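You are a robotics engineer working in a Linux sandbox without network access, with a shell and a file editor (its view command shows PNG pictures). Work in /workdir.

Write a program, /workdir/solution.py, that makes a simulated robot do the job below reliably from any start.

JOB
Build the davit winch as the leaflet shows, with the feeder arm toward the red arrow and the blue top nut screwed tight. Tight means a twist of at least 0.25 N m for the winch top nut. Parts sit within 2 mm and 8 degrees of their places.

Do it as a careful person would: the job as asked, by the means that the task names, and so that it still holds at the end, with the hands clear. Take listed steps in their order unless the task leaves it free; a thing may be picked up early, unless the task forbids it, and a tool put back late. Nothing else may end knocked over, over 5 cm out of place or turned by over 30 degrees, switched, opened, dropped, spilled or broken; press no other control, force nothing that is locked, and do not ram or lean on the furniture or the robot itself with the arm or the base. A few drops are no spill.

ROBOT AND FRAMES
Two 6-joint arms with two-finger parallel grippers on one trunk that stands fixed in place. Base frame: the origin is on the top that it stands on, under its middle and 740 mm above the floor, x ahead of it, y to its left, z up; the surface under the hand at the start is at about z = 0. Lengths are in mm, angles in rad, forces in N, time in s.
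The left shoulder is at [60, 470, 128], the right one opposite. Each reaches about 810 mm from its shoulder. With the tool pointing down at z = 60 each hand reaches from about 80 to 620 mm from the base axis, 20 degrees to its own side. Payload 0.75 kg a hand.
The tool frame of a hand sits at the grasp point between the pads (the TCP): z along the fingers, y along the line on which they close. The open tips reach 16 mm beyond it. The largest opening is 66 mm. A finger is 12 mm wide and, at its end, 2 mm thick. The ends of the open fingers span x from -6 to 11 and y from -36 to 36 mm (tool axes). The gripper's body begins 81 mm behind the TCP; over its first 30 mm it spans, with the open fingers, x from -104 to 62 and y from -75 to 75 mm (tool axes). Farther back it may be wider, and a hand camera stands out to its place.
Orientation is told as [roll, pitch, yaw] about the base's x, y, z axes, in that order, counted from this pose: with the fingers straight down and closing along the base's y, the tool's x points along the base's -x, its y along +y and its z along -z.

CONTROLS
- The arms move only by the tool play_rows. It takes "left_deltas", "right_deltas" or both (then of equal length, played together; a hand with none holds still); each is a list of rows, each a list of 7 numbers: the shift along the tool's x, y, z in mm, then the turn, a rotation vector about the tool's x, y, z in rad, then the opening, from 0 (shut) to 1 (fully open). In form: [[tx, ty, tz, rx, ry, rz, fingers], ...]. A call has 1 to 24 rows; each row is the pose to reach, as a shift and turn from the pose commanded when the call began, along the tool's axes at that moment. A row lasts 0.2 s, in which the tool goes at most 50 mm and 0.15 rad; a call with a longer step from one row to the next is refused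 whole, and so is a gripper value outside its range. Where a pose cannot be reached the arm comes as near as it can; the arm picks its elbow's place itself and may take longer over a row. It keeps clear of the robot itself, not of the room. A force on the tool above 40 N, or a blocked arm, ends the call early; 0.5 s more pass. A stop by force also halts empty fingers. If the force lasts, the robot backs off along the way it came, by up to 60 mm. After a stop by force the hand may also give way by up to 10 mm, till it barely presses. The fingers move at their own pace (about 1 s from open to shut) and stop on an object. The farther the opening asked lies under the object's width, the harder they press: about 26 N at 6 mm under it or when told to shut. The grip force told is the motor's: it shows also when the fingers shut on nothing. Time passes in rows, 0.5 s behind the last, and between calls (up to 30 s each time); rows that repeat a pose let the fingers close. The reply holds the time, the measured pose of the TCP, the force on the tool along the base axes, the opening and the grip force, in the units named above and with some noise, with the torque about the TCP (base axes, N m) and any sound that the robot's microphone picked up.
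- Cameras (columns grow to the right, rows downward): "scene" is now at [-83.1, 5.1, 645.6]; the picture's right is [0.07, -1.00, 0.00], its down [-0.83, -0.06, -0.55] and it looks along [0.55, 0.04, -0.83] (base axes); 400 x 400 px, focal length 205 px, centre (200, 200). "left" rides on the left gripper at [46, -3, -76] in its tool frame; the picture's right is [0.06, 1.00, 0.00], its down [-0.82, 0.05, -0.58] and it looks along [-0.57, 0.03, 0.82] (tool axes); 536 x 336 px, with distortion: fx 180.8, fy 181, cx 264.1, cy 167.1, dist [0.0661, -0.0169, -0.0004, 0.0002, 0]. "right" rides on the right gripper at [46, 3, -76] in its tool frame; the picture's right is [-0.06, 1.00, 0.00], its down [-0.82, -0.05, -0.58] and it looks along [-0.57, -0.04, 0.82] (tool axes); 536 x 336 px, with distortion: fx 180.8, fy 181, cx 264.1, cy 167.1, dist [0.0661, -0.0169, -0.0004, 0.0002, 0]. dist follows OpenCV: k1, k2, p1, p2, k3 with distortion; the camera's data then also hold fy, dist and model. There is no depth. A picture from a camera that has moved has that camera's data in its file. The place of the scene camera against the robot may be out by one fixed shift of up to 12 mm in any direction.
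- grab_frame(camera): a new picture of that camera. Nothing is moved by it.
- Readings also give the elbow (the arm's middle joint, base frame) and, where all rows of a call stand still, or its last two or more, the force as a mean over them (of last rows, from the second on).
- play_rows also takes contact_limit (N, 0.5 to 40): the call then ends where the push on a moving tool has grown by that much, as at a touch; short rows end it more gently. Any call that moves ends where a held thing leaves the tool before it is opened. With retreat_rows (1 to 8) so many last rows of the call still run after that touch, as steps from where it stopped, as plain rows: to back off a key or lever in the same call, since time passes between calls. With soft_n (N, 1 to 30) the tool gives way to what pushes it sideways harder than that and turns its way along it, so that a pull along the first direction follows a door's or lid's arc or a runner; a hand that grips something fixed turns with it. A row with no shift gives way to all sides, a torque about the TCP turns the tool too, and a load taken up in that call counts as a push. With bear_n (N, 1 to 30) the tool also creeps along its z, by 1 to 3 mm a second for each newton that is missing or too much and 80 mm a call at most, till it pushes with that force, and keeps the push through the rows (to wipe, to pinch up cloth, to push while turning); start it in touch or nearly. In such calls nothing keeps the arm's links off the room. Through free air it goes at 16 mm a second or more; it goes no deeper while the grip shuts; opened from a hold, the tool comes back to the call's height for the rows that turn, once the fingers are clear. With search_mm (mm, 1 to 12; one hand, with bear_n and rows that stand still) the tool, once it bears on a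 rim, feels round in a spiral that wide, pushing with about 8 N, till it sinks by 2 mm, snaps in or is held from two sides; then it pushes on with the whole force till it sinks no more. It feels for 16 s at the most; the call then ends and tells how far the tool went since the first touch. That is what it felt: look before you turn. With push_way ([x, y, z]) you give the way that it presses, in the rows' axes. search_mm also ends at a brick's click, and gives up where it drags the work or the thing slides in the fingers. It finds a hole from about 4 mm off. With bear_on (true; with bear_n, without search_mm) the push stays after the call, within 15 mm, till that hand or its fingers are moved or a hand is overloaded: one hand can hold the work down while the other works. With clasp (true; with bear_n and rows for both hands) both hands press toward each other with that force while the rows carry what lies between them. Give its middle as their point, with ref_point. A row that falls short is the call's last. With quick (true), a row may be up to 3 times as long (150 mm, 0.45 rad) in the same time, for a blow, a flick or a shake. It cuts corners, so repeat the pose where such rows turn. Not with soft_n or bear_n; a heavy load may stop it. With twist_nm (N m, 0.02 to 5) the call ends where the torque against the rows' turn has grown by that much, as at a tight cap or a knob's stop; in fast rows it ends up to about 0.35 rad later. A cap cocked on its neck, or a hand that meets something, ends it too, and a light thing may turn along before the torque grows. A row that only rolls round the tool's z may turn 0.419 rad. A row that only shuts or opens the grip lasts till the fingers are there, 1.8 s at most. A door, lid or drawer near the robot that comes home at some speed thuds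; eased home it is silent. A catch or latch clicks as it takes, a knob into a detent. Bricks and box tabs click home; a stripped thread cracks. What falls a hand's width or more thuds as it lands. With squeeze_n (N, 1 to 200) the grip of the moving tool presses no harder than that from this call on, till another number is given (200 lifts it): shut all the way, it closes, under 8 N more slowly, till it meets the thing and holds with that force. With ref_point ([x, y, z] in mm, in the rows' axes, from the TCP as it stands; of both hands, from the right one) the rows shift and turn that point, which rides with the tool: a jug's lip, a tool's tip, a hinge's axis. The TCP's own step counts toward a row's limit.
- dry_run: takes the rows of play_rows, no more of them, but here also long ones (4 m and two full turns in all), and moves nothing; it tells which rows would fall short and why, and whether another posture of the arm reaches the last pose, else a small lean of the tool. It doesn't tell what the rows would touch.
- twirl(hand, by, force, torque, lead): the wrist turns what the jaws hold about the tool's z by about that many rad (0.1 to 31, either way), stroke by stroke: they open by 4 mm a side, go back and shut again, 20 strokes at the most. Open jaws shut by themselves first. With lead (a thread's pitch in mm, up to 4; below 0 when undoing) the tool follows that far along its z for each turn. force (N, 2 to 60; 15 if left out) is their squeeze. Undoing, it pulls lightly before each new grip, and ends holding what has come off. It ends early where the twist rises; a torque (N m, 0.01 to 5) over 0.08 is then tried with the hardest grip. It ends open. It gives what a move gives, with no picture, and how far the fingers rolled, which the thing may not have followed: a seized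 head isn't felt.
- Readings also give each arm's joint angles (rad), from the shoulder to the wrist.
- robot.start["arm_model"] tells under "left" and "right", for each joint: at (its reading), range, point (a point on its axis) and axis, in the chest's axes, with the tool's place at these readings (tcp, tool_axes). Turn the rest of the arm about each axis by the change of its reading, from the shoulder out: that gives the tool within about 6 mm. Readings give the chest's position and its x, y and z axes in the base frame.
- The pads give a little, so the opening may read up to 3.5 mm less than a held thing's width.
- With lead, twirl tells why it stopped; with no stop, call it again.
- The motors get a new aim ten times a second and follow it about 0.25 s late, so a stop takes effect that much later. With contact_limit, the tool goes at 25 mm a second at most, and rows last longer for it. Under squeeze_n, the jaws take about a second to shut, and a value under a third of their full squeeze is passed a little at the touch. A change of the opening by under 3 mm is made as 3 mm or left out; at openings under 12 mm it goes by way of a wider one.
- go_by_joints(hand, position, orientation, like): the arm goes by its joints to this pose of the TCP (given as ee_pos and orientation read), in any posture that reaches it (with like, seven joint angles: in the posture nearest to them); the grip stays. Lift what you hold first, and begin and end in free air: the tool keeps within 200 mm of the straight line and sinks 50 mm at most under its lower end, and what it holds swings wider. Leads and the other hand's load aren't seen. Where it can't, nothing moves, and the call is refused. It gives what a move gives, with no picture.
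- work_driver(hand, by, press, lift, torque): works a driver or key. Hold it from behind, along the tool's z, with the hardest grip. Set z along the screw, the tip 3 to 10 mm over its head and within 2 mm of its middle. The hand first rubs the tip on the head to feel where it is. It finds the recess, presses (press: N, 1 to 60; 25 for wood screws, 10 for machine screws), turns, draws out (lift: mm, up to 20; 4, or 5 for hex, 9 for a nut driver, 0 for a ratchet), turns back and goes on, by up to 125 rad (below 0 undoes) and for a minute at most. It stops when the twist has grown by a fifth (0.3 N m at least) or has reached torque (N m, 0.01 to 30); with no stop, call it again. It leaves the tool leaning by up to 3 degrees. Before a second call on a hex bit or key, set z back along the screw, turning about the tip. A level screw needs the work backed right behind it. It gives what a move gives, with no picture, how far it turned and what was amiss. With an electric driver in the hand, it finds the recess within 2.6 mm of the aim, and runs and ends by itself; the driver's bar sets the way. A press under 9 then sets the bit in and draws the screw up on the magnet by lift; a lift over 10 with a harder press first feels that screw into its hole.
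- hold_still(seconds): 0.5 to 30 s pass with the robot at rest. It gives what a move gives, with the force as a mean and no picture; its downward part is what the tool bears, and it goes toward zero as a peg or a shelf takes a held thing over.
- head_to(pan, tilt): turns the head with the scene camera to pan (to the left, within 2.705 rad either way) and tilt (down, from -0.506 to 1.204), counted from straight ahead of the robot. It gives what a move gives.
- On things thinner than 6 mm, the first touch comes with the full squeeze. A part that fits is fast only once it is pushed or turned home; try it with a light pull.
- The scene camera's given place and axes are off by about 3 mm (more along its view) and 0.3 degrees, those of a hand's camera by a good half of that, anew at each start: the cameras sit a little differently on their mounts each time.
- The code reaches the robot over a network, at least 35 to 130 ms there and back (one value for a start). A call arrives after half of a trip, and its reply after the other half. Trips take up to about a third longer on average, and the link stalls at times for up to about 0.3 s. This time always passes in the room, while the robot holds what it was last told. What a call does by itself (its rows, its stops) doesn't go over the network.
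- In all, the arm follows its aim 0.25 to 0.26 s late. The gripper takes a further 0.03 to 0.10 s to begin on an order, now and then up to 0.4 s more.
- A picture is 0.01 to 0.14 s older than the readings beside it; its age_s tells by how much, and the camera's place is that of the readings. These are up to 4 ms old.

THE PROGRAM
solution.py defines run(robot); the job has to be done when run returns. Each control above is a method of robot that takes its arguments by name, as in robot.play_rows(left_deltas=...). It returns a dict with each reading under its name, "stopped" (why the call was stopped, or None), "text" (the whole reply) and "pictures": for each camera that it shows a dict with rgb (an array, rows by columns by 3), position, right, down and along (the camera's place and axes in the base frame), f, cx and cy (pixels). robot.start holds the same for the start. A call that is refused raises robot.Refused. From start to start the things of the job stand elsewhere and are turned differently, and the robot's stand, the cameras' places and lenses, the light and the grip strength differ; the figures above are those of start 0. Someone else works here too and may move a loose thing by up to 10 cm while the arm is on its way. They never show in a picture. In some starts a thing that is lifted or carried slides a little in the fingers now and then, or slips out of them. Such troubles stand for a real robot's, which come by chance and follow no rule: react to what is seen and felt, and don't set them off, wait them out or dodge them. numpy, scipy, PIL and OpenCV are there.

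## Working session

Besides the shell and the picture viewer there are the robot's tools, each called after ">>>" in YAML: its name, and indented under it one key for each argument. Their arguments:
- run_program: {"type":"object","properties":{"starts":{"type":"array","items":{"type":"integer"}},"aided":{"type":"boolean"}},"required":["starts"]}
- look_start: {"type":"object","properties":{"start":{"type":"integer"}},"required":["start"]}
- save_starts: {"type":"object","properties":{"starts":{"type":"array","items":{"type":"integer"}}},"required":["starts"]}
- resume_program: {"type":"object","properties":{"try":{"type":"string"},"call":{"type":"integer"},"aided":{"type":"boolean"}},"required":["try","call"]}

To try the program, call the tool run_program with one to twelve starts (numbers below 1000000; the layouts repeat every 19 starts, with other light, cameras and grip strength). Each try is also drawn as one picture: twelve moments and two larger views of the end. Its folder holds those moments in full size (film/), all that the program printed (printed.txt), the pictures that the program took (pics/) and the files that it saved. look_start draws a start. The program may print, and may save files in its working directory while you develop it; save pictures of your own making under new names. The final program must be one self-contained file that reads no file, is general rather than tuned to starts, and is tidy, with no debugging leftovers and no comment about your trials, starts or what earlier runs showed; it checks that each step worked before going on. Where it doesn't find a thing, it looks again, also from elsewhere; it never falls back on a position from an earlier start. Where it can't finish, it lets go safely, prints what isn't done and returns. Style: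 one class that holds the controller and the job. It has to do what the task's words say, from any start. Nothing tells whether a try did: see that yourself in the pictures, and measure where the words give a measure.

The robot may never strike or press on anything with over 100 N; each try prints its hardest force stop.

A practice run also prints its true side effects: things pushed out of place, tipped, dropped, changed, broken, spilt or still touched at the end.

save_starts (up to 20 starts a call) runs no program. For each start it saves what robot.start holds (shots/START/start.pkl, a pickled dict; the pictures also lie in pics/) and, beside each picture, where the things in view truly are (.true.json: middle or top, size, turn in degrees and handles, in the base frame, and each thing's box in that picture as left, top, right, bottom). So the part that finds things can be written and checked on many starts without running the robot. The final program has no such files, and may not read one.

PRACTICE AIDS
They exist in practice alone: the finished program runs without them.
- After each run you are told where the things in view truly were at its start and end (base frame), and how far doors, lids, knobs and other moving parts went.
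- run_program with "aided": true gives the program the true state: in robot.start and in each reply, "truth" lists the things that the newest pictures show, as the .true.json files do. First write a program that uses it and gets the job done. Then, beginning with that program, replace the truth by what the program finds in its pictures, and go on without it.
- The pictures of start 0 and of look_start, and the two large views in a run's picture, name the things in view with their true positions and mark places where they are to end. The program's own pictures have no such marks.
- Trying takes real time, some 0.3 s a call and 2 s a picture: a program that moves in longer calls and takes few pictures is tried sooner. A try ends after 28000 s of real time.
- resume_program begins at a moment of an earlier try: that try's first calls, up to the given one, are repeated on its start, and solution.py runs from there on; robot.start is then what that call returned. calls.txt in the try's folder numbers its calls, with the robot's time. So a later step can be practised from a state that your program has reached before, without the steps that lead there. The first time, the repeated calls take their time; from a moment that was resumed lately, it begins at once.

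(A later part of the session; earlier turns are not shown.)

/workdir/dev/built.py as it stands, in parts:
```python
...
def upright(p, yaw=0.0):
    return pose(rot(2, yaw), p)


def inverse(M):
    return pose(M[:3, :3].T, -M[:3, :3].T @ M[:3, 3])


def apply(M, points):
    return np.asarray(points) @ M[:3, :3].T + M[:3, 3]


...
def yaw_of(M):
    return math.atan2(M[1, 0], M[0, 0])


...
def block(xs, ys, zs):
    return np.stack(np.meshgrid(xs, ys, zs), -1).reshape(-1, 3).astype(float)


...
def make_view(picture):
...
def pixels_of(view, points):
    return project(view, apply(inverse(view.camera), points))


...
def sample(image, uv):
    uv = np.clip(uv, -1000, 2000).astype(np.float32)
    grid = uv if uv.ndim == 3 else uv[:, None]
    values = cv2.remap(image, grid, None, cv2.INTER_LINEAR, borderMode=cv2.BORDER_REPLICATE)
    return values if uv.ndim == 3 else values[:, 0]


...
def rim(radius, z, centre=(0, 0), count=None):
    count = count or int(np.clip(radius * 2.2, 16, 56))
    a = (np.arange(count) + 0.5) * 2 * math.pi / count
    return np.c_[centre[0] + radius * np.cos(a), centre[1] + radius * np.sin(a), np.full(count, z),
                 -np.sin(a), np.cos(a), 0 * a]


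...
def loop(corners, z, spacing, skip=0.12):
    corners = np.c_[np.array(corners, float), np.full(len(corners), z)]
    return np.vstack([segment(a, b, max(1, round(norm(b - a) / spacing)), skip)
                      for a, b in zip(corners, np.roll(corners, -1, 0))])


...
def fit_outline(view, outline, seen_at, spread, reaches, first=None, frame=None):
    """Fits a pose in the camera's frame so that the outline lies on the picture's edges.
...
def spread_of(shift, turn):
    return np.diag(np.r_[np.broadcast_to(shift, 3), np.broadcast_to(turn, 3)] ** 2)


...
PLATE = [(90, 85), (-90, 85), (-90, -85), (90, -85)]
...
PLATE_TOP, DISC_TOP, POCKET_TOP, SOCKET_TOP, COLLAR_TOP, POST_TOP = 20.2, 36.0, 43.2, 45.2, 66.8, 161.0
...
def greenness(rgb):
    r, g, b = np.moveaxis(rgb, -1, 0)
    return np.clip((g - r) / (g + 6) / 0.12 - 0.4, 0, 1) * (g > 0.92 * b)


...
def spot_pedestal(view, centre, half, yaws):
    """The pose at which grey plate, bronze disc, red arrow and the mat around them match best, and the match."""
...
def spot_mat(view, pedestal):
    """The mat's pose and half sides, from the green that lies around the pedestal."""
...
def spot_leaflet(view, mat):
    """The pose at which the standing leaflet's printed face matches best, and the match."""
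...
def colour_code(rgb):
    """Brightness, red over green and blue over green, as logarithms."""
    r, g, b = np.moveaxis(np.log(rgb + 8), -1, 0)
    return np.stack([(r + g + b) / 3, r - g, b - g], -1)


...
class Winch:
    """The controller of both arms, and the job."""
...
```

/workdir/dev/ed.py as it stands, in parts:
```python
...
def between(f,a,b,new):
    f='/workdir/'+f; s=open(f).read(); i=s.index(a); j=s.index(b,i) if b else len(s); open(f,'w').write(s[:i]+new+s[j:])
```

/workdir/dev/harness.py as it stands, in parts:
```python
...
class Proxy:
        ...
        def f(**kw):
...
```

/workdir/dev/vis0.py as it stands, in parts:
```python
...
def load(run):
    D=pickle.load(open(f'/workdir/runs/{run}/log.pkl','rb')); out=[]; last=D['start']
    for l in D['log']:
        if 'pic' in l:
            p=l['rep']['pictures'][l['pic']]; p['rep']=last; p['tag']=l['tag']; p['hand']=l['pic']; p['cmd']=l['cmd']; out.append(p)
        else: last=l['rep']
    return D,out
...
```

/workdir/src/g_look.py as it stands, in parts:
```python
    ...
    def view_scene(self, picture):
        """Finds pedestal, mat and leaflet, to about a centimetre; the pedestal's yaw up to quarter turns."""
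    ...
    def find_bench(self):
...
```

```bash
cd /workdir; cat src/f_motion.py; cat src/c_shapes.py
```

```text
from e_plan import *  #DEV


class Setback(Exception):
    """A step didn't go as it should."""


class Winch:
    """The controller of both arms, and the job."""

    def __init__(self, robot):
        self.robot = robot
        self.reply = robot.start
        self.arms = [self.make_arm(name) for name in ('left', 'right')]
        self.pedestal = self.leaflet = self.mat = None
        self.loose, self.fitted, self.holders, self.letdowns, self.failed_holds = [], [], [], [], []
        self.floor = TALLEST

    # ------------------------------------------------------------ moving

    def make_arm(self, name):
        arm = arm_dimensions(self.reply['arm_model'][name], np.array(self.reply['chest position'], float))
        arm.name, arm.held, arm.opening, arm.parked, arm.stopped = name, None, 66.0, False, None
        arm.errors, arm.doubt = np.zeros(len(ERROR_SPREAD)), np.diag(ERROR_SPREAD ** 2)
        arm.lags, arm.lag_doubt = USUAL_LAGS.copy(), np.array([np.diag(row ** 2) for row in LAG_SPREAD])
        arm.q = np.array(self.reply[name + '_joint angles'])[[0, 1, 3, 4, 5, 6]]
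        self.read(arm)
        arm.command = arm.read
        arm.given = arm.mount = inverse(arm.read) @ camera_pose(self.reply['pictures'][name])
        arm.mount_support = 0.6
        return arm

    def read(self, arm):
        turn = Rotation.from_euler('xyz', self.reply[arm.name + '_orientation']).as_matrix()
        arm.read = pose(turn @ POINTING_DOWN, self.reply[arm.name + '_ee_pos'])
        arm.gap = self.reply[arm.name + '_finger_gap']
        q = joints_for(arm, arm.read)
        if q is not None:
            forget(arm, q - arm.q)
            arm.q = q

    def tool(self, arm):
        """Where the tool truly is."""
        return true_pose(arm, arm.q, arm.read)[0]

    def regain(self, arm):
        """Makes the present pose the commanded one, where it isn't known what was last commanded."""
        arm.command = arm.read
        try:
            self.reply = self.robot.go_by_joints(
                hand=arm.name, position=self.reply[arm.name + '_ee_pos'],
                orientation=self.reply[arm.name + '_orientation'], like=self.reply[arm.name + '_joint angles'])
        except self.robot.Refused:
            return
        self.read(arm)

    def play(self, arm, poses, **options):
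        """Commands these poses, one a row. False if the robot stopped on the way or led the tool by itself."""
        for first in range(0, len(poses), 24):
            back = inverse(arm.command)
            rows = [[*map(float, to_vector(back @ M)), arm.opening / 66] for M in poses[first:first + 24]]
            try:
                self.reply = self.robot.play_rows(**{arm.name + '_deltas': rows}, **options)
            except self.robot.Refused as refusal:
                raise Setback(f'a move was refused: {refusal}')
            self.read(arm)
            arm.command = poses[first + len(rows) - 1]
            arm.stopped = self.reply['stopped']
            if arm.stopped or 'search_mm' in options or 'commanded pose' in self.reply['text']:
                self.regain(arm)
                return False
        return True

    def follow(self, arm, path, pace=1.0, learn=True, **options):
        """Leads the joints' readings along this path, commanding ahead by what each joint trails."""
        start, lag = arm.q, arm.q - joints_for(arm, arm.command)
        commands, last, moved = [start - lag], start, np.zeros(6)
        for q in path:
            going = abs(q - last) > (0.0015 if len(path) > 1 else 1e-5)
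            step = np.where(going, q - last, 0)
            moved = np.where(step * moved < 0, step, moved + step)
            lag = np.where(going, lag_at(arm, q, np.sign(step)), lag)
            if len(commands) == 1:
                commands.append(start - lag)
            last = np.where(going, q, last)
            commands.append(last - lag)
        commands = np.array(commands)
        poses = [forward(arm, q)[0] for q in commands]
        steps = np.array([to_vector(inverse(a) @ b) for a, b in zip(poses, poses[1:])])
        length = np.r_[0, np.cumsum(np.maximum(norm(steps[:, :3]) / 40, norm(steps[:, 3:]) / 0.12) / pace + 1e-6)]
        count = math.ceil(length[-1] + min(1.5, 3 * length[-1]))
        speeds = np.minimum(1, (np.minimum(np.arange(count) + 0.3, np.arange(count)[::-1]) + 0.6) / 1.9)
        marks = np.cumsum(speeds) / speeds.sum() * length[-1]
        rows = [forward(arm, [np.interp(mark, length, joint) for joint in commands.T])[0] for mark in marks]
        done = self.play(arm, rows + rows[-1:], **options)
        if done and learn and abs(arm.q - last).max() > 0.045:
            self.regain(arm)
        elif done and learn:
            learn_lags(arm, arm.q - commands[-1], moved)
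        return done

    def straight(self, arm, goal, pace=0.5, learn=True, **options):
        """Moves the tool along a line to this true pose."""
        start = self.tool(arm)
        way = to_vector(inverse(start) @ goal)
        count = int(max(norm(way[:3]) / 12, norm(way[3:]) / 0.1)) + 1
        path = [readings_for(arm, start @ from_vector(way * (k + 1) / count)) for k in range(count)]
        if any(q is None for q in path):
            raise Setback('out of reach')
        return self.follow(arm, path, pace, learn, **options)

    def nudge(self, arm, goal, point, learn=True):
        """A short, exact move of a point on the tool. A joint that would have to turn back is spared if it can be."""
        tool = self.tool(arm)
        weights = 1 / np.array([0.4, 0.4, 0.8, 0.012, 0.012, 0.015])
        wanted = weights * np.r_[apply(goal, point) - apply(tool, point), to_vector(goal @ inverse(tool))[3:]]
        if norm(wanted / weights) > 30:
            return self.straight(arm, goal, learn=learn)
        read, points, axes = forward(arm, arm.q)
        J = weights[:, None] * jacobian(pose(p=apply(read, point)), points, axes)
        lag, options = arm.q - joints_for(arm, arm.command), []
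        up, down = lag_at(arm, arm.q, 1), lag_at(arm, arm.q, -1)
        for used in np.ndindex((2,) * 6):
            step = np.linalg.lstsq(J * used, wanted, rcond=1e-9)[0]
            play = abs(np.where(step > 0, up, down) - lag)
            options.append((norm(J @ step - wanted) ** 2 + norm(used * norm(J.T) * (0.12 * play + 0.0005)) ** 2, step))
        return self.follow(arm, [arm.q + min(options, key=lambda option: option[0])[1]], 0.3, learn)

    def relax(self, arm):
        """Stops pressing on anything, without moving."""
        self.play(arm, [forward(arm, arm.q - lag_at(arm, arm.q, 0))[0]])

    def travel(self, arm, goal):
        """Moves the tool to this true pose by a way that is clear of everything."""
        points = hand_points(arm.gap)
        if arm.held:
            points = np.vstack([points, apply(arm.grip, part_points(arm.held.form))])
        path = route(self.room(arm.held), arm, self.tool(arm), goal, points)
        if path is None:
            raise Setback('no free way')
        if not self.follow(arm, [q - joint_errors(arm, q - arm.errors[:6]) @ arm.errors for q in path[1:]]):
            raise Setback(f'a move was cut short ({arm.stopped})')

    def try_travel(self, arm, goal):
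        try:
            self.use(arm)
            self.travel(arm, goal)
        except Setback:
            return False
        return True

    def rise(self, arm, by):
        self.straight(arm, shifted(self.tool(arm), by * UP), learn=False)

    def set_gap(self, arm, gap):
        arm.opening = min(66.0, gap)
        self.play(arm, [arm.command] * (math.ceil(abs(arm.opening - arm.gap) / 14) + 1))

    def parts_bulk(self, without=None):
        return self.holders + [row for part in self.loose + self.fitted if part is not without for row in bulk_of(part)]

    def room(self, without=None):
        """What stands in the way of the arms."""
        rows = [MAST] + cylinders_of([tier[1:] for tier in PEDESTAL], self.pedestal) + self.parts_bulk(without)
        for side in (1, -1):
            rows += [(*apply(self.pedestal, (side * SOCKET, 0, 0))[:2], 8.5, DISC_TOP, SOCKET_TOP),
                     (*apply(self.pedestal, (0, side * POCKET, 0))[:2], 10, DISC_TOP, POCKET_TOP)]
        return Record(cylinders=np.array(rows), pedestal=self.pedestal, leaflet=self.leaflet, mat=self.mat,
                      floor=self.floor, failed_holds=self.failed_holds)

    def park(self, arm):
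        """Takes the hand out of the other's way, to its own side."""
        side = np.sign(arm.shoulder[1])
        if not arm.parked:
            self.travel(arm, pose(tool_axes(0, 0.2), arm.shoulder * (1, 1, 0) + (330, side * 10, 300)))
            arm.parked = True

    def use(self, arm):
        for other in self.arms:
            if other is not arm:
                self.park(other)
        arm.parked = False
from b_vision import *  #DEV


# ---------------------------------------------------------------- the kit
# A thing's frame has its origin under its axis. Tiers are (radius, bottom, top), rims (radius, level)
# and prisms (counter-clockwise corners, bottom, top).

MAT, TALLEST, BESIDE_MAT = 9.0, 110.0, 60.0
PADS = np.array([3.0, 0.0, 11.5])
LEAFLET = Record(length=420, foot=-96, ridge=50, height=265)
SOCKET, POCKET = 36.25, 36.2
PLATE = [(90, 85), (-90, 85), (-90, -85), (90, -85)]
ARROW = [(86.65, 0), (64.85, 15.3), (64.85, -15.3)]
POCKET_WALL = np.array([(9, 2.3), (-5.5, 5.3), (-8.7, 3), (-8.7, -3), (-5.5, -5.3), (9, -2.3)])
PLATE_TOP, DISC_TOP, POCKET_TOP, SOCKET_TOP, COLLAR_TOP, POST_TOP = 20.2, 36.0, 43.2, 45.2, 66.8, 161.0
PEDESTAL = [(0, 0, 60, PLATE_TOP, 35), (0, 0, 18.1, 35, COLLAR_TOP), (0, 0, 13.9, COLLAR_TOP, 141),
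            (0, 0, 12.5, 141, 153), (0, 0, 11, 153, POST_TOP)]


def hexagon(flats):
    return np.array([flats / math.sqrt(3) * heading(math.pi / 6 + k * math.pi / 3)[:2] for k in range(6)])


def toothed(teeth, root, tip, foot, land, height, first):
    """A gear; foot and land are the shares of a pitch that a tooth takes at root and tip, first is a tooth's angle."""
    pitch = TURN / teeth
    steps = [(root, -foot), (tip, -land), (tip, land), (root, foot)]
    corners = [r * heading(first + (k + share / 2) * pitch)[:2] for k in range(teeth) for r, share in steps]
    return dict(prisms=[(np.array(corners), 0, height)], period=pitch, yaws=5,
                across=first + TURN / 4 + (np.arange(teeth) + 0.5) * pitch)


def shape(height, radius, hold, face, colour, across=np.radians(np.arange(0, 360, 10)), middle=0.0, **more):
    """A kind of part.

    hold:   the level of the fingertips on it, and its width there
    face:   a ring (level, inner and outer radius) by whose colour it is told, and that colour's range
    across: the hand's yaws, in the part's frame, at which the fingers lie well on it; middle is the pads' x
    tilts:  how far the hand may lean when it takes it
    period: the turn after which it looks the same (0 if round); it is sought at so many yaws within that
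    rests:  the level at which it lies in the kit, and holder the tiers of what it stands in there
    bulk:   cylinders (x, radius, bottom, top) that take up its room
    weight: in kg, where it matters to the arm
    shows:  the share of its upper edges that has to show when it is seated
    """
    usual = dict(tiers=[], rims=[], prisms=[], tilts=np.radians([0, 10, 20, 28, 36, 44]), period=0.0, yaws=1, rests=MAT,
                 holder=[], bulk=[(0, radius, 0, height)], weight=0.0, shows=0.45, standing=None, askew=False)
    holds = [Record(yaw=yaw, width=width, x=x) for yaw, width, x in np.broadcast(across, hold[1], middle)]
    return Record(height=height, radius=radius, level=hold[0], holds=holds, face=face, colour=colour,
                  **{**usual, **more})


PAWL = np.array([(8.6, 1.45), (-5.75, 4.9), (-8.5, 2.4), (-8.5, -2.4), (-5.75, -4.9), (8.6, -1.45)])
FEEDER_ARM = np.array([(45.5, -7.4), (45.5, 7.4), (21, 7.4), (21, -7.4)])
JAW_BULK = [(0, 37.5, 0, 4.9), (0, 24, 4.9, 13.6)]
STEEL = [(-0.85, 0.18, 0.01), (1.0, 0.36, 0.18)]
WOOD = [(-0.25, 0.36, -0.26), (0.45, 0.57, -0.08)]
SHAPES = {
    'pawl': shape(19, 9, (9.5, [9.5] * 4 + [17.1] * 2), (19, 0, 3), STEEL, prisms=[(PAWL, 0, 19)], period=TURN,
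                  yaws=31, across=np.radians([13.5, -13.5, 166.5, -166.5, 90, -90]), middle=[-3.5] * 4 + [0] * 2,
                  bulk=[(-3.5, 5, 0, 19), (4.5, 4, 0, 19)]),
    'axle': shape(31, 4, (14, 8), (9.3, 7, 10), WOOD, tiers=[(4.05, 1.4, 30.8)], holder=[(11, 0, 9.3)]),
    'large gear': shape(10, 16.1, (2, 32), (10, 5.5, 12.5), [(-0.9, 0.34, -0.62), (0.6, 0.58, -0.16)],
                        rims=[(4.15, 10)], **toothed(16, 13.6, 16.15, 0.69, 0.32, 10, 0.14)),
    'small gear': shape(10, 11.6, (2, 23), (10, 5.2, 8.5), STEEL,
                        rims=[(4.15, 10)], **toothed(11, 9.1, 11.65, 0.68, 0.32, 10, 0.21)),
    'thrust ring': shape(7.6, 23.5, (1.2, 47), (7.4, 16, 22), [(-0.4, 0.95, -0.2), (0.4, 1.7, 0.12)],
                         tiers=[(23.5, 0, 7.4)], rims=[(14.35, 7.4)]),
    'bearing': shape(15.6, 19.6, (3.5, 39), (15.5, 15.5, 18.5), [(-0.8, 0.1, 0.03), (0.2, 0.35, 0.19)],
                     tiers=[(19.65, 0, 15.5)], rims=[(14.35, 15.5)]),
    'spacer': shape(9, 19, (1.5, 38), (8.9, 15.5, 18), [(0.5, 0.22, 0.0), (1.2, 0.42, 0.16)],
                    tiers=[(19, 0, 8.9)], rims=[(14.35, 8.9)]),
    'drum': shape(79, 59, (64, 56), (79, 21.5, 26.5), STEEL, tiers=[(28, 58, 79)], rims=[(19.92, 79)],
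                  bulk=[(0, 59, 0, 42), (0, 48, 42, 53), (0, 28, 53, 79)], weight=0.5),
    'black jaw': shape(13.6, 37, (5.5, 48), (13.4, 16.5, 22.5), [(-0.95, 0.17, 0.07), (-0.35, 0.34, 0.21)],
                       tiers=[(37, 0, 1.9), (24, 4.9, 13.4)], rims=[(15.2, 13.4)], bulk=JAW_BULK),
    'grey jaw': shape(13.6, 37, (5.5, 48), (13.4, 16.5, 22.5), [(-0.15, 0.17, 0.07), (0.7, 0.34, 0.21)],
                      tiers=[(37.5, 3, 4.9), (24, 4.6, 13.4)], rims=[(14.9, 13.4)], bulk=JAW_BULK),
    'feeder arm': shape(8.3, 21, (2.2, 39.5), (8.3, 15, 19.5), STEEL, tiers=[(20.9, 0, 8.3)], period=TURN, yaws=31,
                        prisms=[(hexagon(24.1), 8.3, 8.3), (FEEDER_ARM, 8.3, 8.3)], rests=38.2, holder=[(18, -29, 0)],
                        bulk=[(0, 21, 0, 8.3), (27, 8, 0, 8.3), (40, 8, -24, 8.3)],
                        across=np.radians([-150, -30, 30, 150])),
    'spindle': shape(97, 10.8, (87.5, 21.6), (34.5, 11, 16.5), WOOD, tiers=[(8.05, 4.2, 85.5), (10.8, 85.5, 96.3)],
                     rims=[(7.85, 97.1)], holder=[(17.9, 0, 34.5)], bulk=[(0, 8, 0, 85.5), (0, 10.8, 85.5, 97)],
                     shows=0.58),
    'top nut': shape(14, 20, (3, 40), (14, 13, 17.5), [(-0.5, -0.25, 0.36), (0.3, 0.18, 0.8)],
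                     rims=[(11.6, 14)], **toothed(12, 18.6, 20.1, 0.75, 0.28, 14, 0.19)),
}


def fallen(kind, axis, level, widths, middle, ends=2, slope=0.0, roll=0.0, **more):
    """A tall part that lies on its side, with its axis at this height and its foot toward x.

    The widths are for the hand behind its head, behind its foot, and on either side. Held in one of the first ways
    (as many as it has ends to stand on), it can be stood up on the end that is ahead of the hand.
    """
    standing, half = SHAPES[kind], SHAPES[kind].height / 2
    lies = pose(rot(1, slope - TURN / 4) @ rot(2, roll), axis * UP) @ pose(p=-half * UP)
    bulk = [(x, min(widths) / 2 + 2, 0, axis + 6) for x in np.linspace(5 - half, half - 5, round(half / 6))]
    form = shape(2 * axis, min(widths) / 2, (level, widths), (axis + 2, 0, 2.5), STEEL,
                 np.radians([0, 180, 90, -90])[:len(widths)], middle, standing=standing, lies=lies, bulk=bulk,
                 ends=ends, tilts=np.radians([10, 28, 36, 44, 50]), **more)
    for hold, turn in zip(form.holds, (np.eye(4), pose(rot(0, math.pi), 2 * half * UP))):
        hold.stands = lies @ turn
    return form


def unheld(kind, **changes):
    """A part that is the right way up but not as it lay in the kit, nor in a holder."""
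    return Record(**{**vars(SHAPES[kind]), 'holder': [], **changes})


# The forms that parts may take once they are dropped or knocked over. One that is askew leans or lies on the plate.
STRAYS = [('pawl', fallen('pawl', 3.42, 0.2, [17.3, 17.3, 19, 19], 0, roll=-1.807, period=TURN, yaws=31)),
          ('axle', fallen('axle', 4.05, 0.2, [8, 8], [-5.5, 5.5], period=TURN / 2, yaws=20)),
          ('spindle', fallen('spindle', 9.55, 4.3, [21.6, 16.1], [-45, -3], 1, slope=0.034, period=TURN, yaws=110)),
          ('axle', unheld('axle', face=(30.8, 0, 3), colour=STEEL)),
          ('spindle', unheld('spindle', face=(96.3, 8, 10), colour=STEEL)),
          *[(kind, unheld(kind, askew=True, rests=15.0))
            for kind, form in SHAPES.items() if form.height < 2 * form.radius]]


def step(kind, x, y, seat, *gates, yaw=0.0):
    """A part's place on the pedestal, and the levels from which it is guided on its way down to it."""
    return Record(kind=kind, seat=upright((x, y, seat), yaw), gates=gates)


POST = (POST_TOP, 153, 141)
STEPS = [step('pawl', 0, POCKET, DISC_TOP, POCKET_TOP), step('pawl', 0, -POCKET, DISC_TOP, POCKET_TOP, yaw=math.pi),
         *[step('axle', side * SOCKET, 0, 36.5, SOCKET_TOP) for side in (1, -1)],
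         *[step('large gear', side * SOCKET, 0, 45.8, 67.5) for side in (1, -1)],
         *[step('small gear', side * SOCKET, 0, 55.8, 67.5) for side in (1, -1)],
         step('thrust ring', 0, 0, 67.8, *POST), step('bearing', 0, 0, 75.6, *POST), step('spacer', 0, 0, 91.8, *POST),
         step('bearing', 0, 0, 100.5, *POST), step('drum', 0, 0, 38.5, POST_TOP, 80),
         step('black jaw', 0, 0, 117.5, *POST), step('grey jaw', 0, 0, 131.2, *POST),
         step('feeder arm', 0, 0, 144.3, POST_TOP, 153), step('spindle', 0, 0, 75.5, POST_TOP),
         step('top nut', 0, 0, 159, 172.5)]
THREAD = Record(pitch=2.0, end=153.0, tight=0.25)


def end_edges(edges, eye, way):
    """What shows of an edge round a thing's top (way 1) or bottom (way -1)."""
    return edges if way * (eye[2] - edges[0, 2]) > 0 else facing(edges, eye)


def prism_edges(corners, low, high, eye):
    if len(corners) > 8 or low == high:
        return loop(corners, high, 3.5, 0.25)
    edges = [end_edges(loop(corners, z, 1.2, 0.2), eye, way) for z, way in ((high, 1), (low, -1))]
    sides = np.roll(corners, -1, 0) - corners
    shows = sides[:, 1] * (eye[0] - corners[:, 0]) - sides[:, 0] * (eye[1] - corners[:, 1]) > 0
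    for corner in corners[shows != np.roll(shows, 1)]:
        edges.append(segment([*corner, low], [*corner, high], 12, 0.07))
    return np.vstack(edges)


def part_outline(form, eye, tiers=()):
    """The edges of a part that show from the eye; further tiers are those of its holder."""
    if form.standing:
        edges = part_outline(form.standing, apply(inverse(form.lies), eye))
        return np.c_[apply(form.lies, edges[:, :3]), edges[:, 3:] @ form.lies[:3, :3].T]
    tiers = list(form.tiers) + list(tiers)
    edges = [rim(radius, z) for radius, z in form.rims] + [prism_edges(*prism, eye) for prism in form.prisms]
    for radius, low, high in tiers:
        edges += [end_edges(rim(radius, high), eye, 1), end_edges(rim(radius, low), eye, -1),
                  flanks(radius, low, high, eye, count=int(np.clip((high - low) / 1.8, 1, 18)))]
    edges = np.vstack(edges)
    hidden = behind(edges[:, :3], eye, [(0, 0, *tier) for tier in tiers])
    for radius, low, high in tiers:
        hidden |= (norm(edges[:, :2]) < radius - 1) & (edges[:, 2] > low - 0.1) & (edges[:, 2] < high - 0.1)
    return edges[~hidden]


PEDESTAL_EDGES = np.vstack(
    [loop(PLATE, PLATE_TOP, 9, 0.06), loop(ARROW, PLATE_TOP, 5), rim(8.35, POST_TOP, count=24),
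     rim(10.8, POST_TOP, count=24), rim(18.1, COLLAR_TOP, count=24)]
    + [rim(radius, SOCKET_TOP, (side * SOCKET, 0)) for side in (1, -1) for radius in (4.2, 8.42)]
    + [loop(side * (POCKET_WALL + (0, POCKET)), POCKET_TOP, 3.5, 0.25) for side in (1, -1)])


def pedestal_outline(eye, covers=()):
    """The edges of the pedestal that show; covers are the cylinders of what stands on or before it."""
    edges = np.vstack([PEDESTAL_EDGES, rim(60, 34.7), facing(rim(60, PLATE_TOP), eye),
                       flanks(18.1, DISC_TOP, COLLAR_TOP, eye, count=6), flanks(13.9, COLLAR_TOP, 141, eye, count=14)])
    hidden = behind(edges[:, :3], eye, PEDESTAL, 0.8)
    for x, y, radius, low, high in covers:
        hidden |= behind(edges[:, :3], eye, [(x, y, radius, low, high)], 1.5)
        hidden |= (norm(edges[:, :2] - (x, y)) < radius + 0.5) & (edges[:, 2] > low - 1) & (edges[:, 2] < high + 0.5)
    return edges[~hidden]


# ---------------------------------------------------------------- the gripper (tool frame)

def finger_outline(gap):
    edges = []
    for side in (1, -1):
        near, far, inner, back, outer = [(x, side * (gap / 2 + y), z) for x, y, z in (
            (8.1, 0, 15.1), (-1.6, 0, 15.1), (-17.6, 4.33, -30.9), (8.1, 2.48, 15.1), (14.6, 14.85, -15.9))]
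        edges += [segment(near, far, 6, 0.2), segment(far, inner, 14, 0.05), segment(back, outer, 14, 0.05)]
    return np.vstack(edges)


FINGER_TIP = np.array([(8.1, 0, 15.1), (-1.6, 0, 15.1), (8.1, 2.5, 15.1), (-17.6, 4.3, -30.9), (14.6, 15, -15.9),
                       (17, 0, -16), (25, 2, -45), (-25, 4, -55)])
FINGER_ROOT = np.array([(16, 9, -16), (14.6, 15, -15.9), (17, 40, -38), (24, 45, -50), (30, 3, -62), (-27, 5, -66),
                        (27, 45, -70)])


def mask_fingers(view, mount, gap):
    for side in (1, -1):
        for piece in (FINGER_TIP, FINGER_ROOT):
            blot(view, apply(inverse(mount), (piece + (0, gap / 2, 0)) * (1, side, 1)), 3)
    view.blind[int(view.centre[1] + 0.85 * view.focal[1]):] = 1
```

```bash
cd /workdir/dev; cat > z30.py <<'E'
from off import *
import json,os
rows=[]
for n in sorted(int(x) for x in os.listdir('/workdir/shots')):
    S=pickle.load(open(f'/workdir/shots/{n}/start.pkl','rb')); v=make_view(S['pictures']['scene'])
    M,m=spot_pedestal(v,(350,0),300,np.radians(np.arange(0,90,10))); mat=spot_mat(v,M); L,k=spot_leaflet(v,mat)
    P=apply(M,np.array([(x,y,20) for x in np.arange(-85,86,4) for y in np.arange(-80,81,4) if np.hypot(x,y)>70]))
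    plate=np.median(sample(v.soft,pixels_of(v,P)),0)
    cells=apply(mat.place,block(np.linspace(-1,1,30)*mat.half[0],np.linspace(-1,1,30)*mat.half[1],(0,)))
    c=sample(v.soft,pixels_of(v,cells)); g=np.median(c[greenness(c)>.6],0)
    t=''
    for h in ('left','right'):
        w=make_view(S['pictures'][h]); c=w.soft.reshape(-1,3); gg=c[greenness(c)>.9]
        t+=' | %s %5d %s'%(h[0],len(gg),colour_code(np.median(gg,0)) if len(gg) else '')
    print(n,'%.2f %.2f'%(m,k),'plate',colour_code(plate),'mat',colour_code(g),t)
E
python3 z30.py
```

```text
0 0.88 0.82 plate [ 5.01 -0.04 -0.01] mat [ 4.68 -0.32 -0.15]  | l 30999 [ 4.67 -0.36 -0.13] | r 29781 [ 4.61 -0.33 -0.16]
1 0.86 0.87 plate [ 4.94 -0.01 -0.02] mat [ 4.57 -0.25 -0.15]  | l 26669 [ 4.44 -0.28 -0.19] | r   961 [ 4.66 -0.27 -0.18]
2 0.85 0.87 plate [ 4.94 -0.02  0.03] mat [ 4.66 -0.29 -0.1 ]  | l 29991 [ 4.69 -0.32 -0.1 ] | r  4680 [ 4.77 -0.34 -0.09]
3 0.82 0.83 plate [ 5.1  -0.03  0.02] mat [ 4.82 -0.29 -0.12]  | l 26814 [ 4.66 -0.35 -0.1 ] | r  5930 [ 4.73 -0.36 -0.1 ]
4 0.86 0.82 plate [ 5.09  0.05 -0.02] mat [ 4.83 -0.24 -0.16]  | l 25774 [ 4.89 -0.31 -0.13] | r 28860 [ 4.86 -0.2  -0.18]
5 0.84 0.84 plate [ 4.78  0.04 -0.03] mat [ 4.5  -0.24 -0.16]  | l 31967 [ 4.34 -0.27 -0.17] | r  7663 [ 4.58 -0.28 -0.14]
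6 0.87 0.86 plate [ 4.94 -0.02  0.  ] mat [ 4.64 -0.3  -0.13]  | l 27706 [ 4.56 -0.34 -0.13] | r  5501 [ 4.57 -0.28 -0.14]
7 0.87 0.84 plate [ 4.92  0.02 -0.06] mat [ 4.61 -0.28 -0.18]  | l 31276 [ 4.6  -0.3  -0.15] | r  8388 [ 4.55 -0.29 -0.16]
8 0.85 0.80 plate [ 5.1   0.03 -0.03] mat [ 4.73 -0.24 -0.17]  | l  4632 [ 4.65 -0.27 -0.18] | r 12385 [ 4.8  -0.27 -0.15]
9 0.84 0.84 plate [ 4.87  0.02 -0.04] mat [ 4.53 -0.25 -0.15]  | l 26276 [ 4.44 -0.28 -0.17] | r 32033 [ 4.47 -0.28 -0.16]
11 0.86 0.86 plate [5.03 0.   0.05] mat [ 4.71 -0.29 -0.08]  | l 27604 [ 4.82 -0.35 -0.1 ] | r  8137 [ 4.78 -0.36 -0.07]
13 0.79 0.66 plate [ 5.01 -0.05  0.04] mat [ 4.76 -0.32 -0.09]  | l 29222 [ 4.66 -0.32 -0.15] | r  6402 [ 4.78 -0.31 -0.12]
14 0.86 0.82 plate [ 4.93  0.02 -0.02] mat [ 4.57 -0.26 -0.15]  | l 27729 [ 4.74 -0.3  -0.15] | r 30965 [ 4.26 -0.31 -0.17]
15 0.84 0.87 plate [ 4.9  -0.02  0.  ] mat [ 4.61 -0.3  -0.11]  | l 33752 [ 4.68 -0.35 -0.08] | r  8137 [ 4.79 -0.35 -0.07]
16 0.84 0.74 plate [ 5.21  0.04 -0.03] mat [ 4.95 -0.23 -0.17]  | l 27834 [ 4.71 -0.33 -0.14] | r  3779 [ 4.83 -0.27 -0.16]
380 0.87 0.81 plate [ 4.98 -0.   -0.01] mat [ 4.67 -0.27 -0.14]  | l 31467 [ 4.65 -0.33 -0.13] | r 29514 [ 4.76 -0.33 -0.12]
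381 0.85 0.80 plate [ 5.11  0.02 -0.02] mat [ 4.78 -0.27 -0.17]  | l 31329 [ 4.75 -0.31 -0.16] | r   825 [ 4.75 -0.31 -0.15]
382 0.78 0.82 plate [ 4.85 -0.04  0.08] mat [ 4.55 -0.34 -0.05]  | l 31904 [ 4.94 -0.33 -0.06] | r  1965 [ 4.77 -0.29 -0.08]
383 0.86 0.83 plate [ 4.89  0.02 -0.05] mat [ 4.59 -0.25 -0.16]  | l 29889 [ 4.63 -0.32 -0.16] | r  7412 [ 4.62 -0.29 -0.17]
384 0.86 0.82 plate [ 4.91  0.03 -0.05] mat [ 4.64 -0.26 -0.17]  | l 31015 [ 4.55 -0.29 -0.18] | r 31668 [ 4.65 -0.29 -0.18]
385 0.65 0.38 plate [ 5.   -0.11  0.06] mat [ 4.75 -0.4  -0.05]  | l 30643 [ 4.74 -0.38 -0.09] | r 12634 [ 4.69 -0.35 -0.09]
386 0.86 0.87 plate [ 5.01  0.   -0.01] mat [ 4.72 -0.27 -0.14]  | l 30350 [ 4.58 -0.33 -0.1 ] | r   907 [ 4.79 -0.33 -0.11]
387 0.86 0.86 plate [4.92 0.   0.01] mat [ 4.61 -0.29 -0.11]  | l 30332 [ 4.6  -0.34 -0.11] | r 10167 [ 4.52 -0.33 -0.11]
388 0.87 0.83 plate [ 5.07 -0.01  0.01] mat [ 4.79 -0.29 -0.12]  | l 23483 [ 4.77 -0.27 -0.15] | r  9458 [ 4.54 -0.33 -0.12]
389 0.87 0.80 plate [ 4.9  -0.01 -0.01] mat [ 4.66 -0.28 -0.15]  | l 24377 [ 4.61 -0.29 -0.18] | r 30121 [ 4.64 -0.32 -0.13]
391 0.87 0.84 plate [5.15 0.02 0.  ] mat [ 4.83 -0.26 -0.14]  | l  3332 [ 4.77 -0.34 -0.11] | r  3533 [ 4.92 -0.36 -0.11]
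393 0.82 0.82 plate [ 4.83 -0.01 -0.03] mat [ 4.51 -0.25 -0.13]  | l 31591 [ 4.42 -0.28 -0.12] | r  6416 [ 4.18 -0.22  0.05]
394 0.84 0.79 plate [ 4.75  0.02 -0.02] mat [ 4.48 -0.27 -0.15]  | l 30930 [ 4.6  -0.3  -0.16] | r 30313 [ 4.5  -0.29 -0.17]
395 0.87 0.88 plate [ 4.94  0.   -0.01] mat [ 4.67 -0.29 -0.14]  | l 27979 [ 4.61 -0.29 -0.17] | r 11659 [ 4.72 -0.25 -0.17]
396 0.88 0.85 plate [ 5.02 -0.    0.01] mat [ 4.71 -0.3  -0.12]  | l 34108 [ 4.74 -0.36 -0.1 ] | r  3514 [ 4.81 -0.33 -0.12]
399 0.87 0.83 plate [ 5.05 -0.    0.01] mat [ 4.78 -0.28 -0.14]  | l 29895 [ 4.74 -0.28 -0.12] | r 26676 [ 4.72 -0.3  -0.13]
400 0.86 0.83 plate [ 5.07  0.01 -0.02] mat [ 4.74 -0.27 -0.15]  | l 31603 [ 4.6  -0.29 -0.14] | r   656 [ 4.55 -0.28 -0.14]
401 0.85 0.79 plate [ 4.94  0.02 -0.05] mat [ 4.63 -0.24 -0.18]  | l 28372 [ 4.66 -0.31 -0.16] | r  7948 [ 4.57 -0.29 -0.18]
402 0.83 0.83 plate [ 4.97 -0.01  0.04] mat [ 4.62 -0.29 -0.07]  | l 32820 [ 4.62 -0.38 -0.04] | r  4615 [ 4.83 -0.34 -0.05]
403 0.83 0.81 plate [ 4.96 -0.04  0.03] mat [ 4.66 -0.32 -0.11]  | l 29577 [ 4.82 -0.35 -0.1 ] | r 31991 [ 4.66 -0.3  -0.14]
405 0.86 0.86 plate [ 5.13 -0.04  0.03] mat [ 4.8  -0.34 -0.09]  | l 31320 [ 4.86 -0.35 -0.11] | r   190 [ 4.86 -0.26 -0.1 ]
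406 0.83 0.80 plate [ 4.93  0.02 -0.05] mat [ 4.67 -0.24 -0.17]  | l 29407 [ 4.64 -0.24 -0.18] | r  8691 [ 4.67 -0.27 -0.16]
407 0.88 0.84 plate [ 4.89 -0.   -0.05] mat [ 4.57 -0.27 -0.18]  | l 32336 [ 4.48 -0.31 -0.17] | r  9638 [ 4.59 -0.3  -0.17]
408 0.86 0.75 plate [ 4.96 -0.01  0.03] mat [ 4.68 -0.28 -0.1 ]  | l 29427 [ 4.75 -0.32 -0.11] | r 28469 [ 4.64 -0.31 -0.11]
410 0.82 0.67 plate [ 5.2  -0.04  0.08] mat [ 4.89 -0.33 -0.05]  | l 25479 [ 4.91 -0.36 -0.06] | r  2947 [ 5.06 -0.39 -0.04]
412 0.79 0.80 plate [ 4.85 -0.06 -0.  ] mat [ 4.52 -0.3  -0.13]  | l 32201 [ 4.56 -0.32 -0.14] | r  3820 [ 4.57 -0.31 -0.15]
414 0.87 0.85 plate [ 4.83  0.02 -0.05] mat [ 4.53 -0.29 -0.17]  | l 32125 [ 4.61 -0.29 -0.16] | r  9069 [ 4.42 -0.3  -0.19]
415 0.81 0.84 plate [ 4.93 -0.04  0.01] mat [ 4.63 -0.32 -0.12]  | l 30193 [ 4.72 -0.32 -0.12] | r  7988 [ 4.72 -0.3  -0.11]
418 0.79 0.78 plate [ 5.02 -0.06  0.04] mat [ 4.78 -0.33 -0.09]  | l 28828 [ 4.5  -0.37 -0.06] | r 33936 [ 4.68 -0.4  -0.08]
419 0.85 0.86 plate [ 4.91 -0.01 -0.05] mat [ 4.63 -0.28 -0.18]  | l 31172 [ 4.56 -0.3  -0.17] | r  1305 [ 4.71 -0.28 -0.17]
420 0.86 0.82 plate [ 5.12 -0.03  0.03] mat [ 4.82 -0.33 -0.11]  | l 29228 [ 4.8  -0.3  -0.15] | r  5174 [ 4.84 -0.31 -0.13]
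421 0.86 0.79 plate [ 4.87 -0.   -0.05] mat [ 4.56 -0.27 -0.17]  | l 31285 [ 4.36 -0.33 -0.17] | r  7885 [ 4.59 -0.31 -0.16]
422 0.86 0.75 plate [ 5.15  0.04 -0.03] mat [ 4.81 -0.25 -0.17]  | l 31336 [ 4.71 -0.31 -0.16] | r 31775 [ 4.94 -0.28 -0.16]
425 0.83 0.85 plate [ 5.11 -0.05  0.03] mat [ 4.78 -0.33 -0.09]  | l 30059 [ 4.83 -0.36 -0.09] | r 10336 [ 4.73 -0.38 -0.07]
426 0.85 0.83 plate [5.08 0.   0.01] mat [ 4.77 -0.29 -0.12]  | l 30838 [ 4.93 -0.32 -0.12] | r  9420 [ 4.89 -0.31 -0.1 ]
427 0.88 0.80 plate [ 5.02  0.01 -0.02] mat [ 4.74 -0.29 -0.16]  | l 31411 [ 4.72 -0.37 -0.12] | r 31136 [ 4.82 -0.37 -0.11]
```

```bash
cd /workdir/dev; cp -r ../src ../src_039; python3 - <<'E'
from ed import *
between('src/g_look.py','    def view_scene(self, picture):','    def find_bench(self):','''    def view_scene(self, picture):
        """Finds pedestal, mat and leaflet, to about a centimetre; the pedestal's yaw up to quarter turns."""
        view = make_view(picture)
        place, match = spot_pedestal(view, (350, 0), 300, np.radians(np.arange(0, 90, 10)))
        if match < 0.45:
            return False
        edges = np.vstack([loop(PLATE, PLATE_TOP, 9, 0.06), rim(60, 34.7)])
        place = view.camera @ fit_outline(view, lambda eye: edges, inverse(view.camera) @ place,
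                                          spread_of((8, 8, 3), (0.005, 0.005, 0.1)), (3, 2, 1.5)).pose
        pedestal = upright([*place[:2, 3], 0], yaw_of(place))
        # The plate is plain grey, and so tells the picture's colour cast.
        grey = np.median(sample(view.soft, pixels_of(view, apply(pedestal, rim(76, PLATE_TOP)[:, :3]))), 0) + 1
        view.soft *= grey.mean() / grey
        mat = spot_mat(view, pedestal)
        leaflet, match = spot_leaflet(view, mat)
        if match > 0.5:
            self.pedestal, self.mat, self.leaflet = pedestal, mat, leaflet
        return match > 0.5

''')
E
cat build.py; cat > z31.py <<'E'
from off import *
import built,json,os
class R:
    Refused=KeyError
last={}
for nm in ('spot_pedestal','spot_leaflet'):
    def wrapf(f,nm=nm):
        def g(*a): r=f(*a); last[nm]=r[1]; return r
        return g
    setattr(built,nm,wrapf(getattr(built,nm)))
casts=[(0,0,0),(-.07,0,.05),(.08,0,-.06),(0,.05,0),(0,-.06,0)]
for n in sorted(int(x) for x in os.listdir('/workdir/shots'))[int(sys.argv[1])::int(sys.argv[2])]:
    r=R(); r.start=pickle.load(open(f'/workdir/shots/{n}/start.pkl','rb')); t=''; ref=None
    for c in casts:
        w=Winch(r); p=dict(r.start['pictures']['scene']); p['rgb']=np.clip(p['rgb']*np.exp(c),0,255).astype(np.uint8); last.clear()
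        ok=w.view_scene(p)
        v=np.r_[w.pedestal[:2,3],w.leaflet[:2,3],np.sort(w.mat.half)] if ok else None
        if ref is None: ref=v; t+=str(v.round())
        t+=' | %.2f %.2f %s'%(last['spot_pedestal'],last.get('spot_leaflet',0),'%2.0f'%abs(v-ref).max() if ok else 'NO')
    print(n,t,flush=True)
E
python3 build.py draw=0; (python3 z31.py 0 2 > /tmp/a0.txt & python3 z31.py 1 2 > /tmp/a1.txt; wait); sort -n /tmp/a0.txt /tmp/a1.txt
```

```text
import sys,glob,re
src=''.join(''.join(l for l in open(f) if '#DEV' not in l) for f in sorted(glob.glob('/workdir/src/[a-z]_*.py')))
open('/workdir/dev/built.py','w').write(src)
if 'final' in sys.argv: open('/workdir/solution.py','w').write(src)
else: open('/workdir/solution.py','w').write(src+'\n\nCFG=%r\n'%(sys.argv[1] if len(sys.argv)>1 else '')+open('/workdir/dev/harness.py').read())
0 [358.  86. 190. 272. 164. 426.] | 0.88 0.84  0 | 0.69 0.84  0 | 0.88 0.83  0 | 0.79 0.84  1 | 0.88 0.82  0
1 [351.  75. 142. 249. 163. 420.] | 0.86 0.88  0 | 0.77 0.88  0 | 0.80 0.88  0 | 0.85 0.88  0 | 0.85 0.88  0
2 [364.  77. 153. 249. 164. 426.] | 0.85 0.87  0 | 0.71 0.87  1 | 0.85 0.86  1 | 0.80 0.86  1 | 0.85 0.87  1
3 [363.  74. 145. 244. 161. 417.] | 0.82 0.84  0 | 0.65 0.84  0 | 0.81 0.84  1 | 0.77 0.84  0 | 0.81 0.84  0
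4 [362.  68. 197. 271. 165. 426.] | 0.86 0.81  0 | 0.86 0.82  2 | 0.67 0.82  1 | 0.87 0.82  1 | 0.81 0.81  1
5 [360.  70. 170. 274. 164. 416.] | 0.84 0.88  0 | 0.82 0.88  7 | 0.72 0.88  7 | 0.84 0.88  7 | 0.82 0.88  7
6 [364.  82. 154. 258. 163. 419.] | 0.87 0.86  0 | 0.69 0.85  1 | 0.87 0.85  1 | 0.81 0.86  0 | 0.87 0.86  0
7 [364.  67. 164. 244. 169. 423.] | 0.87 0.85  0 | 0.79 0.85  3 | 0.78 0.85  3 | 0.85 0.83  2 | 0.85 0.85  0
8 [356.  79. 149. 248. 164. 416.] | 0.85 0.87  0 | 0.84 0.87  0 | 0.67 0.87  0 | 0.86 0.87  0 | 0.80 0.87  0
9 [360.  80. 158. 238. 161. 419.] | 0.84 0.83  0 | 0.72 0.84  1 | 0.80 0.84  1 | 0.80 0.83  1 | 0.83 0.83  1
11 [359.  82. 143. 256. 164. 426.] | 0.86 0.87  0 | 0.71 0.87  1 | 0.85 0.86  0 | 0.80 0.87  0 | 0.85 0.87  0
13 [360.  76. 188. 263. 167. 427.] | 0.79 0.72  0 | 0.62 0.71  1 | 0.84 0.70  3 | 0.70 0.70  2 | 0.82 0.71  1
14 [355.  76. 202. 288. 164. 426.] | 0.86 0.83  0 | 0.84 0.83  9 | 0.75 0.83  6 | 0.87 0.83  0 | 0.83 0.83  8
15 [361.  75. 172. 260. 165. 420.] | 0.84 0.83  0 | 0.66 0.83  0 | 0.85 0.83  0 | 0.77 0.83  0 | 0.85 0.83  0
16 [362.  69. 157. 251. 163. 416.] | 0.84 0.83  0 | 0.84 0.83  0 | 0.66 0.85  0 | 0.85 0.80  0 | 0.79 0.83  0
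380 [355.  80. 187. 266. 162. 418.] | 0.87 0.81  0 | 0.78 0.81  0 | 0.80 0.81  1 | 0.86 0.81  0 | 0.86 0.83  1
381 [360.  70. 151. 244. 164. 421.] | 0.85 0.81  0 | 0.82 0.82  1 | 0.73 0.84  1 | 0.85 0.82  1 | 0.82 0.81  0
382 [359.  82. 146. 252. 165. 420.] | 0.78 0.88  0 | 0.57 0.88  1 | 0.86 0.87  0 | 0.67 0.88  0 | 0.81 0.88  0
383 [361.  75. 142. 244. 160. 416.] | 0.86 0.84  0 | 0.81 0.84  1 | 0.76 0.84  1 | 0.85 0.84  0 | 0.85 0.85  1
384 [363.  68. 196. 270. 164. 416.] | 0.86 0.82  0 | 0.79 0.82  1 | 0.76 0.82  0 | 0.85 0.82  0 | 0.84 0.83  0
385 [355.  85. 163. 275. 165. 424.] | 0.65 0.82  0 | 0.53 0.40 NO | 0.84 0.80  1 | 0.56 0.82  0 | 0.70 0.82  1
386 [359.  78. 150. 254. 163. 423.] | 0.86 0.87  0 | 0.77 0.87  1 | 0.80 0.86  1 | 0.84 0.87  0 | 0.85 0.87  0
387 [356.  75. 156. 249. 164. 416.] | 0.86 0.86  0 | 0.67 0.86  1 | 0.87 0.86  1 | 0.79 0.86  0 | 0.87 0.86  0
388 [362.  79. 156. 248. 163. 422.] | 0.87 0.82  0 | 0.73 0.82  0 | 0.86 0.82  0 | 0.84 0.82  0 | 0.87 0.82  0
389 [358.  72. 156. 230. 164. 423.] | 0.87 0.81  0 | 0.76 0.80  1 | 0.83 0.81  1 | 0.85 0.81  0 | 0.86 0.81  0
391 [359.  77. 146. 254. 163. 419.] | 0.87 0.86  0 | 0.84 0.86  0 | 0.77 0.86  0 | 0.87 0.86  0 | 0.85 0.86  2
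393 [362.  82. 179. 257. 161. 415.] | 0.82 0.80  0 | 0.70 0.80  0 | 0.80 0.80  0 | 0.79 0.79  0 | 0.82 0.80  0
394 [362.  80. 211. 293. 165. 416.] | 0.84 0.78  0 | 0.69 0.78  0 | 0.81 0.78  0 | 0.79 0.78  0 | 0.83 0.78  0
395 [362.  75. 174. 260. 163. 426.] | 0.87 0.80  0 | 0.74 0.79  1 | 0.83 0.84  0 | 0.83 0.80  1 | 0.86 0.80  1
396 [358.  78. 152. 259. 163. 420.] | 0.88 0.86  0 | 0.74 0.86  0 | 0.85 0.86  0 | 0.84 0.86  0 | 0.87 0.86  0
399 [349.  76. 183. 265. 163. 414.] | 0.87 0.83  0 | 0.76 0.84  0 | 0.84 0.83  0 | 0.85 0.83  0 | 0.87 0.83  1
400 [362.  83. 153. 255. 163. 416.] | 0.86 0.83  0 | 0.76 0.84  0 | 0.80 0.83  0 | 0.85 0.83  0 | 0.85 0.84  0
401 [361.  73. 149. 245. 163. 417.] | 0.85 0.84  0 | 0.82 0.85  1 | 0.73 0.86  0 | 0.85 0.84  0 | 0.83 0.84  0
402 [358.  81. 140. 251. 163. 417.] | 0.83 0.85  0 | 0.68 0.85  0 | 0.85 0.85  0 | 0.76 0.85  0 | 0.84 0.85  0
403 [356.  78. 193. 281. 163. 414.] | 0.83 0.81  0 | 0.64 0.81  0 | 0.85 0.81  0 | 0.74 0.81  0 | 0.85 0.81  0
405 [357.  80. 150. 254. 164. 423.] | 0.86 0.85  0 | 0.68 0.86  1 | 0.88 0.85  0 | 0.75 0.85  0 | 0.87 0.85  0
406 [356.  81. 161. 256. 160. 418.] | 0.83 0.85  0 | 0.79 0.84  1 | 0.72 0.84  1 | 0.83 0.84  1 | 0.81 0.85  1
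407 [361.  81. 155. 251. 164. 421.] | 0.88 0.86  0 | 0.78 0.86  1 | 0.81 0.86  1 | 0.85 0.86  2 | 0.87 0.86  1
408 [364.  80. 161. 235. 165. 421.] | 0.86 0.75  0 | 0.72 0.75  0 | 0.85 0.75  0 | 0.83 0.75  0 | 0.85 0.75  0
410 [363.  67. 146. 240. 164. 424.] | 0.82 0.75  0 | 0.63 0.75  0 | 0.85 0.76  0 | 0.73 0.75  0 | 0.83 0.75  1
412 [359.  76. 173. 249. 164. 423.] | 0.79 0.80  0 | 0.60 0.80  0 | 0.84 0.80  0 | 0.70 0.79  1 | 0.83 0.79  1
414 [361.  73. 181. 267. 165. 427.] | 0.87 0.70  0 | 0.73 0.63  2 | 0.85 0.72  1 | 0.82 0.69  8 | 0.87 0.70  7
415 [357.  83. 151. 265. 168. 435.] | 0.81 0.85  0 | 0.61 0.85  1 | 0.84 0.84  4 | 0.72 0.85  1 | 0.84 0.85  1
418 [353.  78. 188. 266. 161. 423.] | 0.79 0.80  0 | 0.62 0.80  0 | 0.86 0.81  0 | 0.69 0.80  1 | 0.85 0.80  0
419 [367.  73. 158. 247. 163. 420.] | 0.85 0.87  0 | 0.77 0.88  0 | 0.77 0.87  1 | 0.83 0.87  1 | 0.84 0.87  1
420 [357.  86. 145. 258. 166. 432.] | 0.86 0.81  0 | 0.66 0.81  0 | 0.87 0.81  0 | 0.76 0.81  5 | 0.87 0.82  5
421 [365.  65. 146. 237. 165. 421.] | 0.86 0.82  0 | 0.76 0.82  0 | 0.79 0.82  0 | 0.84 0.82  0 | 0.84 0.80  0
422 [355.  84. 186. 287. 163. 420.] | 0.86 0.82  0 | 0.86 0.82  1 | 0.70 0.82  1 | 0.87 0.82  0 | 0.83 0.83  0
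425 [355.  79. 155. 253. 163. 417.] | 0.83 0.87  0 | 0.65 0.87  0 | 0.86 0.87  0 | 0.72 0.87  0 | 0.85 0.87  0
426 [363.  80. 156. 248. 165. 420.] | 0.85 0.82  0 | 0.74 0.82  0 | 0.80 0.82  0 | 0.83 0.82  0 | 0.83 0.82  0
427 [364.  82. 170. 250. 165. 426.] | 0.88 0.70  0 | 0.75 0.73 11 | 0.83 0.70  2 | 0.85 0.72  9 | 0.87 0.71  1
```

```bash
cd /workdir/dev; ls ../runs | tail -40 | tr '\n' ' '; ls ../runs/030_start100/vw | head -5; head -30 ../runs/030_start100/log.txt; df -h /workdir | tail -1
```

```text
021_start24 021_start26 021_start27 021_start28 021_start30 021_start38 021_start44 022_start38 023_start38 024_start38 025_start38 026_start38 027_start38 028_start38 029_start38 030_start100 030_start102 030_start103 030_start104 030_start108 030_start109 030_start110 030_start111 031_start110 032_start109 033_start110 034_start110 035_start104 036_start104 037_start104 038_start114 038_start115 038_start116 038_start117 038_start120 038_start121 038_start122 038_start123 038_start127 039_start123 0007.pkl
0009.pkl
0011.pkl
0014.pkl
0016.pkl
   1    3    regain left [ 0.2 -0.8 -2.2] 
   2    6    travel left [390. 480. 300.] miss [ 0.9 -0.8 -7. ]
   3    7    regain right [ 0.2  0.  -1.4] 
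   4    8    travel right [ 390. -480.  300.] miss [ 2.1 -0.4 -3.8]
   6   13    travel left [346. 100. 229.] miss [ 1.7 -0.6 -5.6]
   7   13    left ped 0.87/274 odd 1.5 d [ 2.7 10.8 -1.4]
   8   17    travel left [333.  80. 229.] miss [-0.9 -0.4 -4.2]
   9   17    left ped 0.83/249 odd 0.9 d [0.4 0.6 0.5]
  10   22    travel left [370.  99. 229.] miss [-0.2 -0.6 -2.8]
  11   22    left ped 0.89/239 odd 1.0 d [-0.  -0.1 -0.4]
  11   22 CAL left [  7.  -2.   3. -11.  37.  30.  -1.   1.   0.   0.  -0.] [7.  4.  0.2] ped [356.6  79. ] 45.4 leaflet [156. 278.]
  12   27    travel left [390. 480. 300.] miss [1.3 0.7 0.7]
  13   31    travel right [336.  30. 222.] miss [-0.8 -0.4 -6. ]
  14   31    right ped 0.79/231 odd 2.2 d [ 3.4 -4.1  0.5]
  15   34    travel right [284.  44. 210.] miss [ 0.1 -3.1 -4.8]
  16   34    right ped 0.69/198 odd 0.5 d [-0.3 -0.   0. ]
  17   38    travel right [378.   1. 210.] miss [ 1.2  1.6 -6.1]
  18   38    right ped 0.74/227 odd 1.1 d [-0.1 -0.6 -0.3]
  18   38 CAL right [-4. -4.  3. 50. 37. 15. -1.  1.  2.  0.  0.] [13.7 -0.9  1.3] ped [356.6  79. ] 45.4 leaflet [156. 278.]
  21   42    travel right [ 205. -132.  163.] miss [ 1.5 -3.3 -3.6]
  22   42    right ped 0.76/102 odd 1.1 d [-0.8 -0.3  0.3]
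  23   53    travel right [ 276. -212.  163.] miss [ 0.6 -0.1 -3.3]
  24   53    right ped 0.77/58 odd 1.1 d [-0.9  0.1 -0.2]
  25   68    travel right [ 390. -480.  300.] miss [-0.4 -1.6 -1.7]
  26   71    travel left [538. 255. 164.] miss [-0.4 -0.6 -2.1]
  27   71    left ped none 1.00
  28   79    travel left [391. 259. 164.] miss [-2.5  2.5  0. ]
  29   79    left ped 0.90/164 odd 1.1 d [-0.3  0.6 -0.7]
  30   84    travel left [454.  58. 158.] miss [-1.1 -1.6 -0.5]
  31   84    left ped none 1.00
/dev/vda        252G  9.8G   72G  13% /
```

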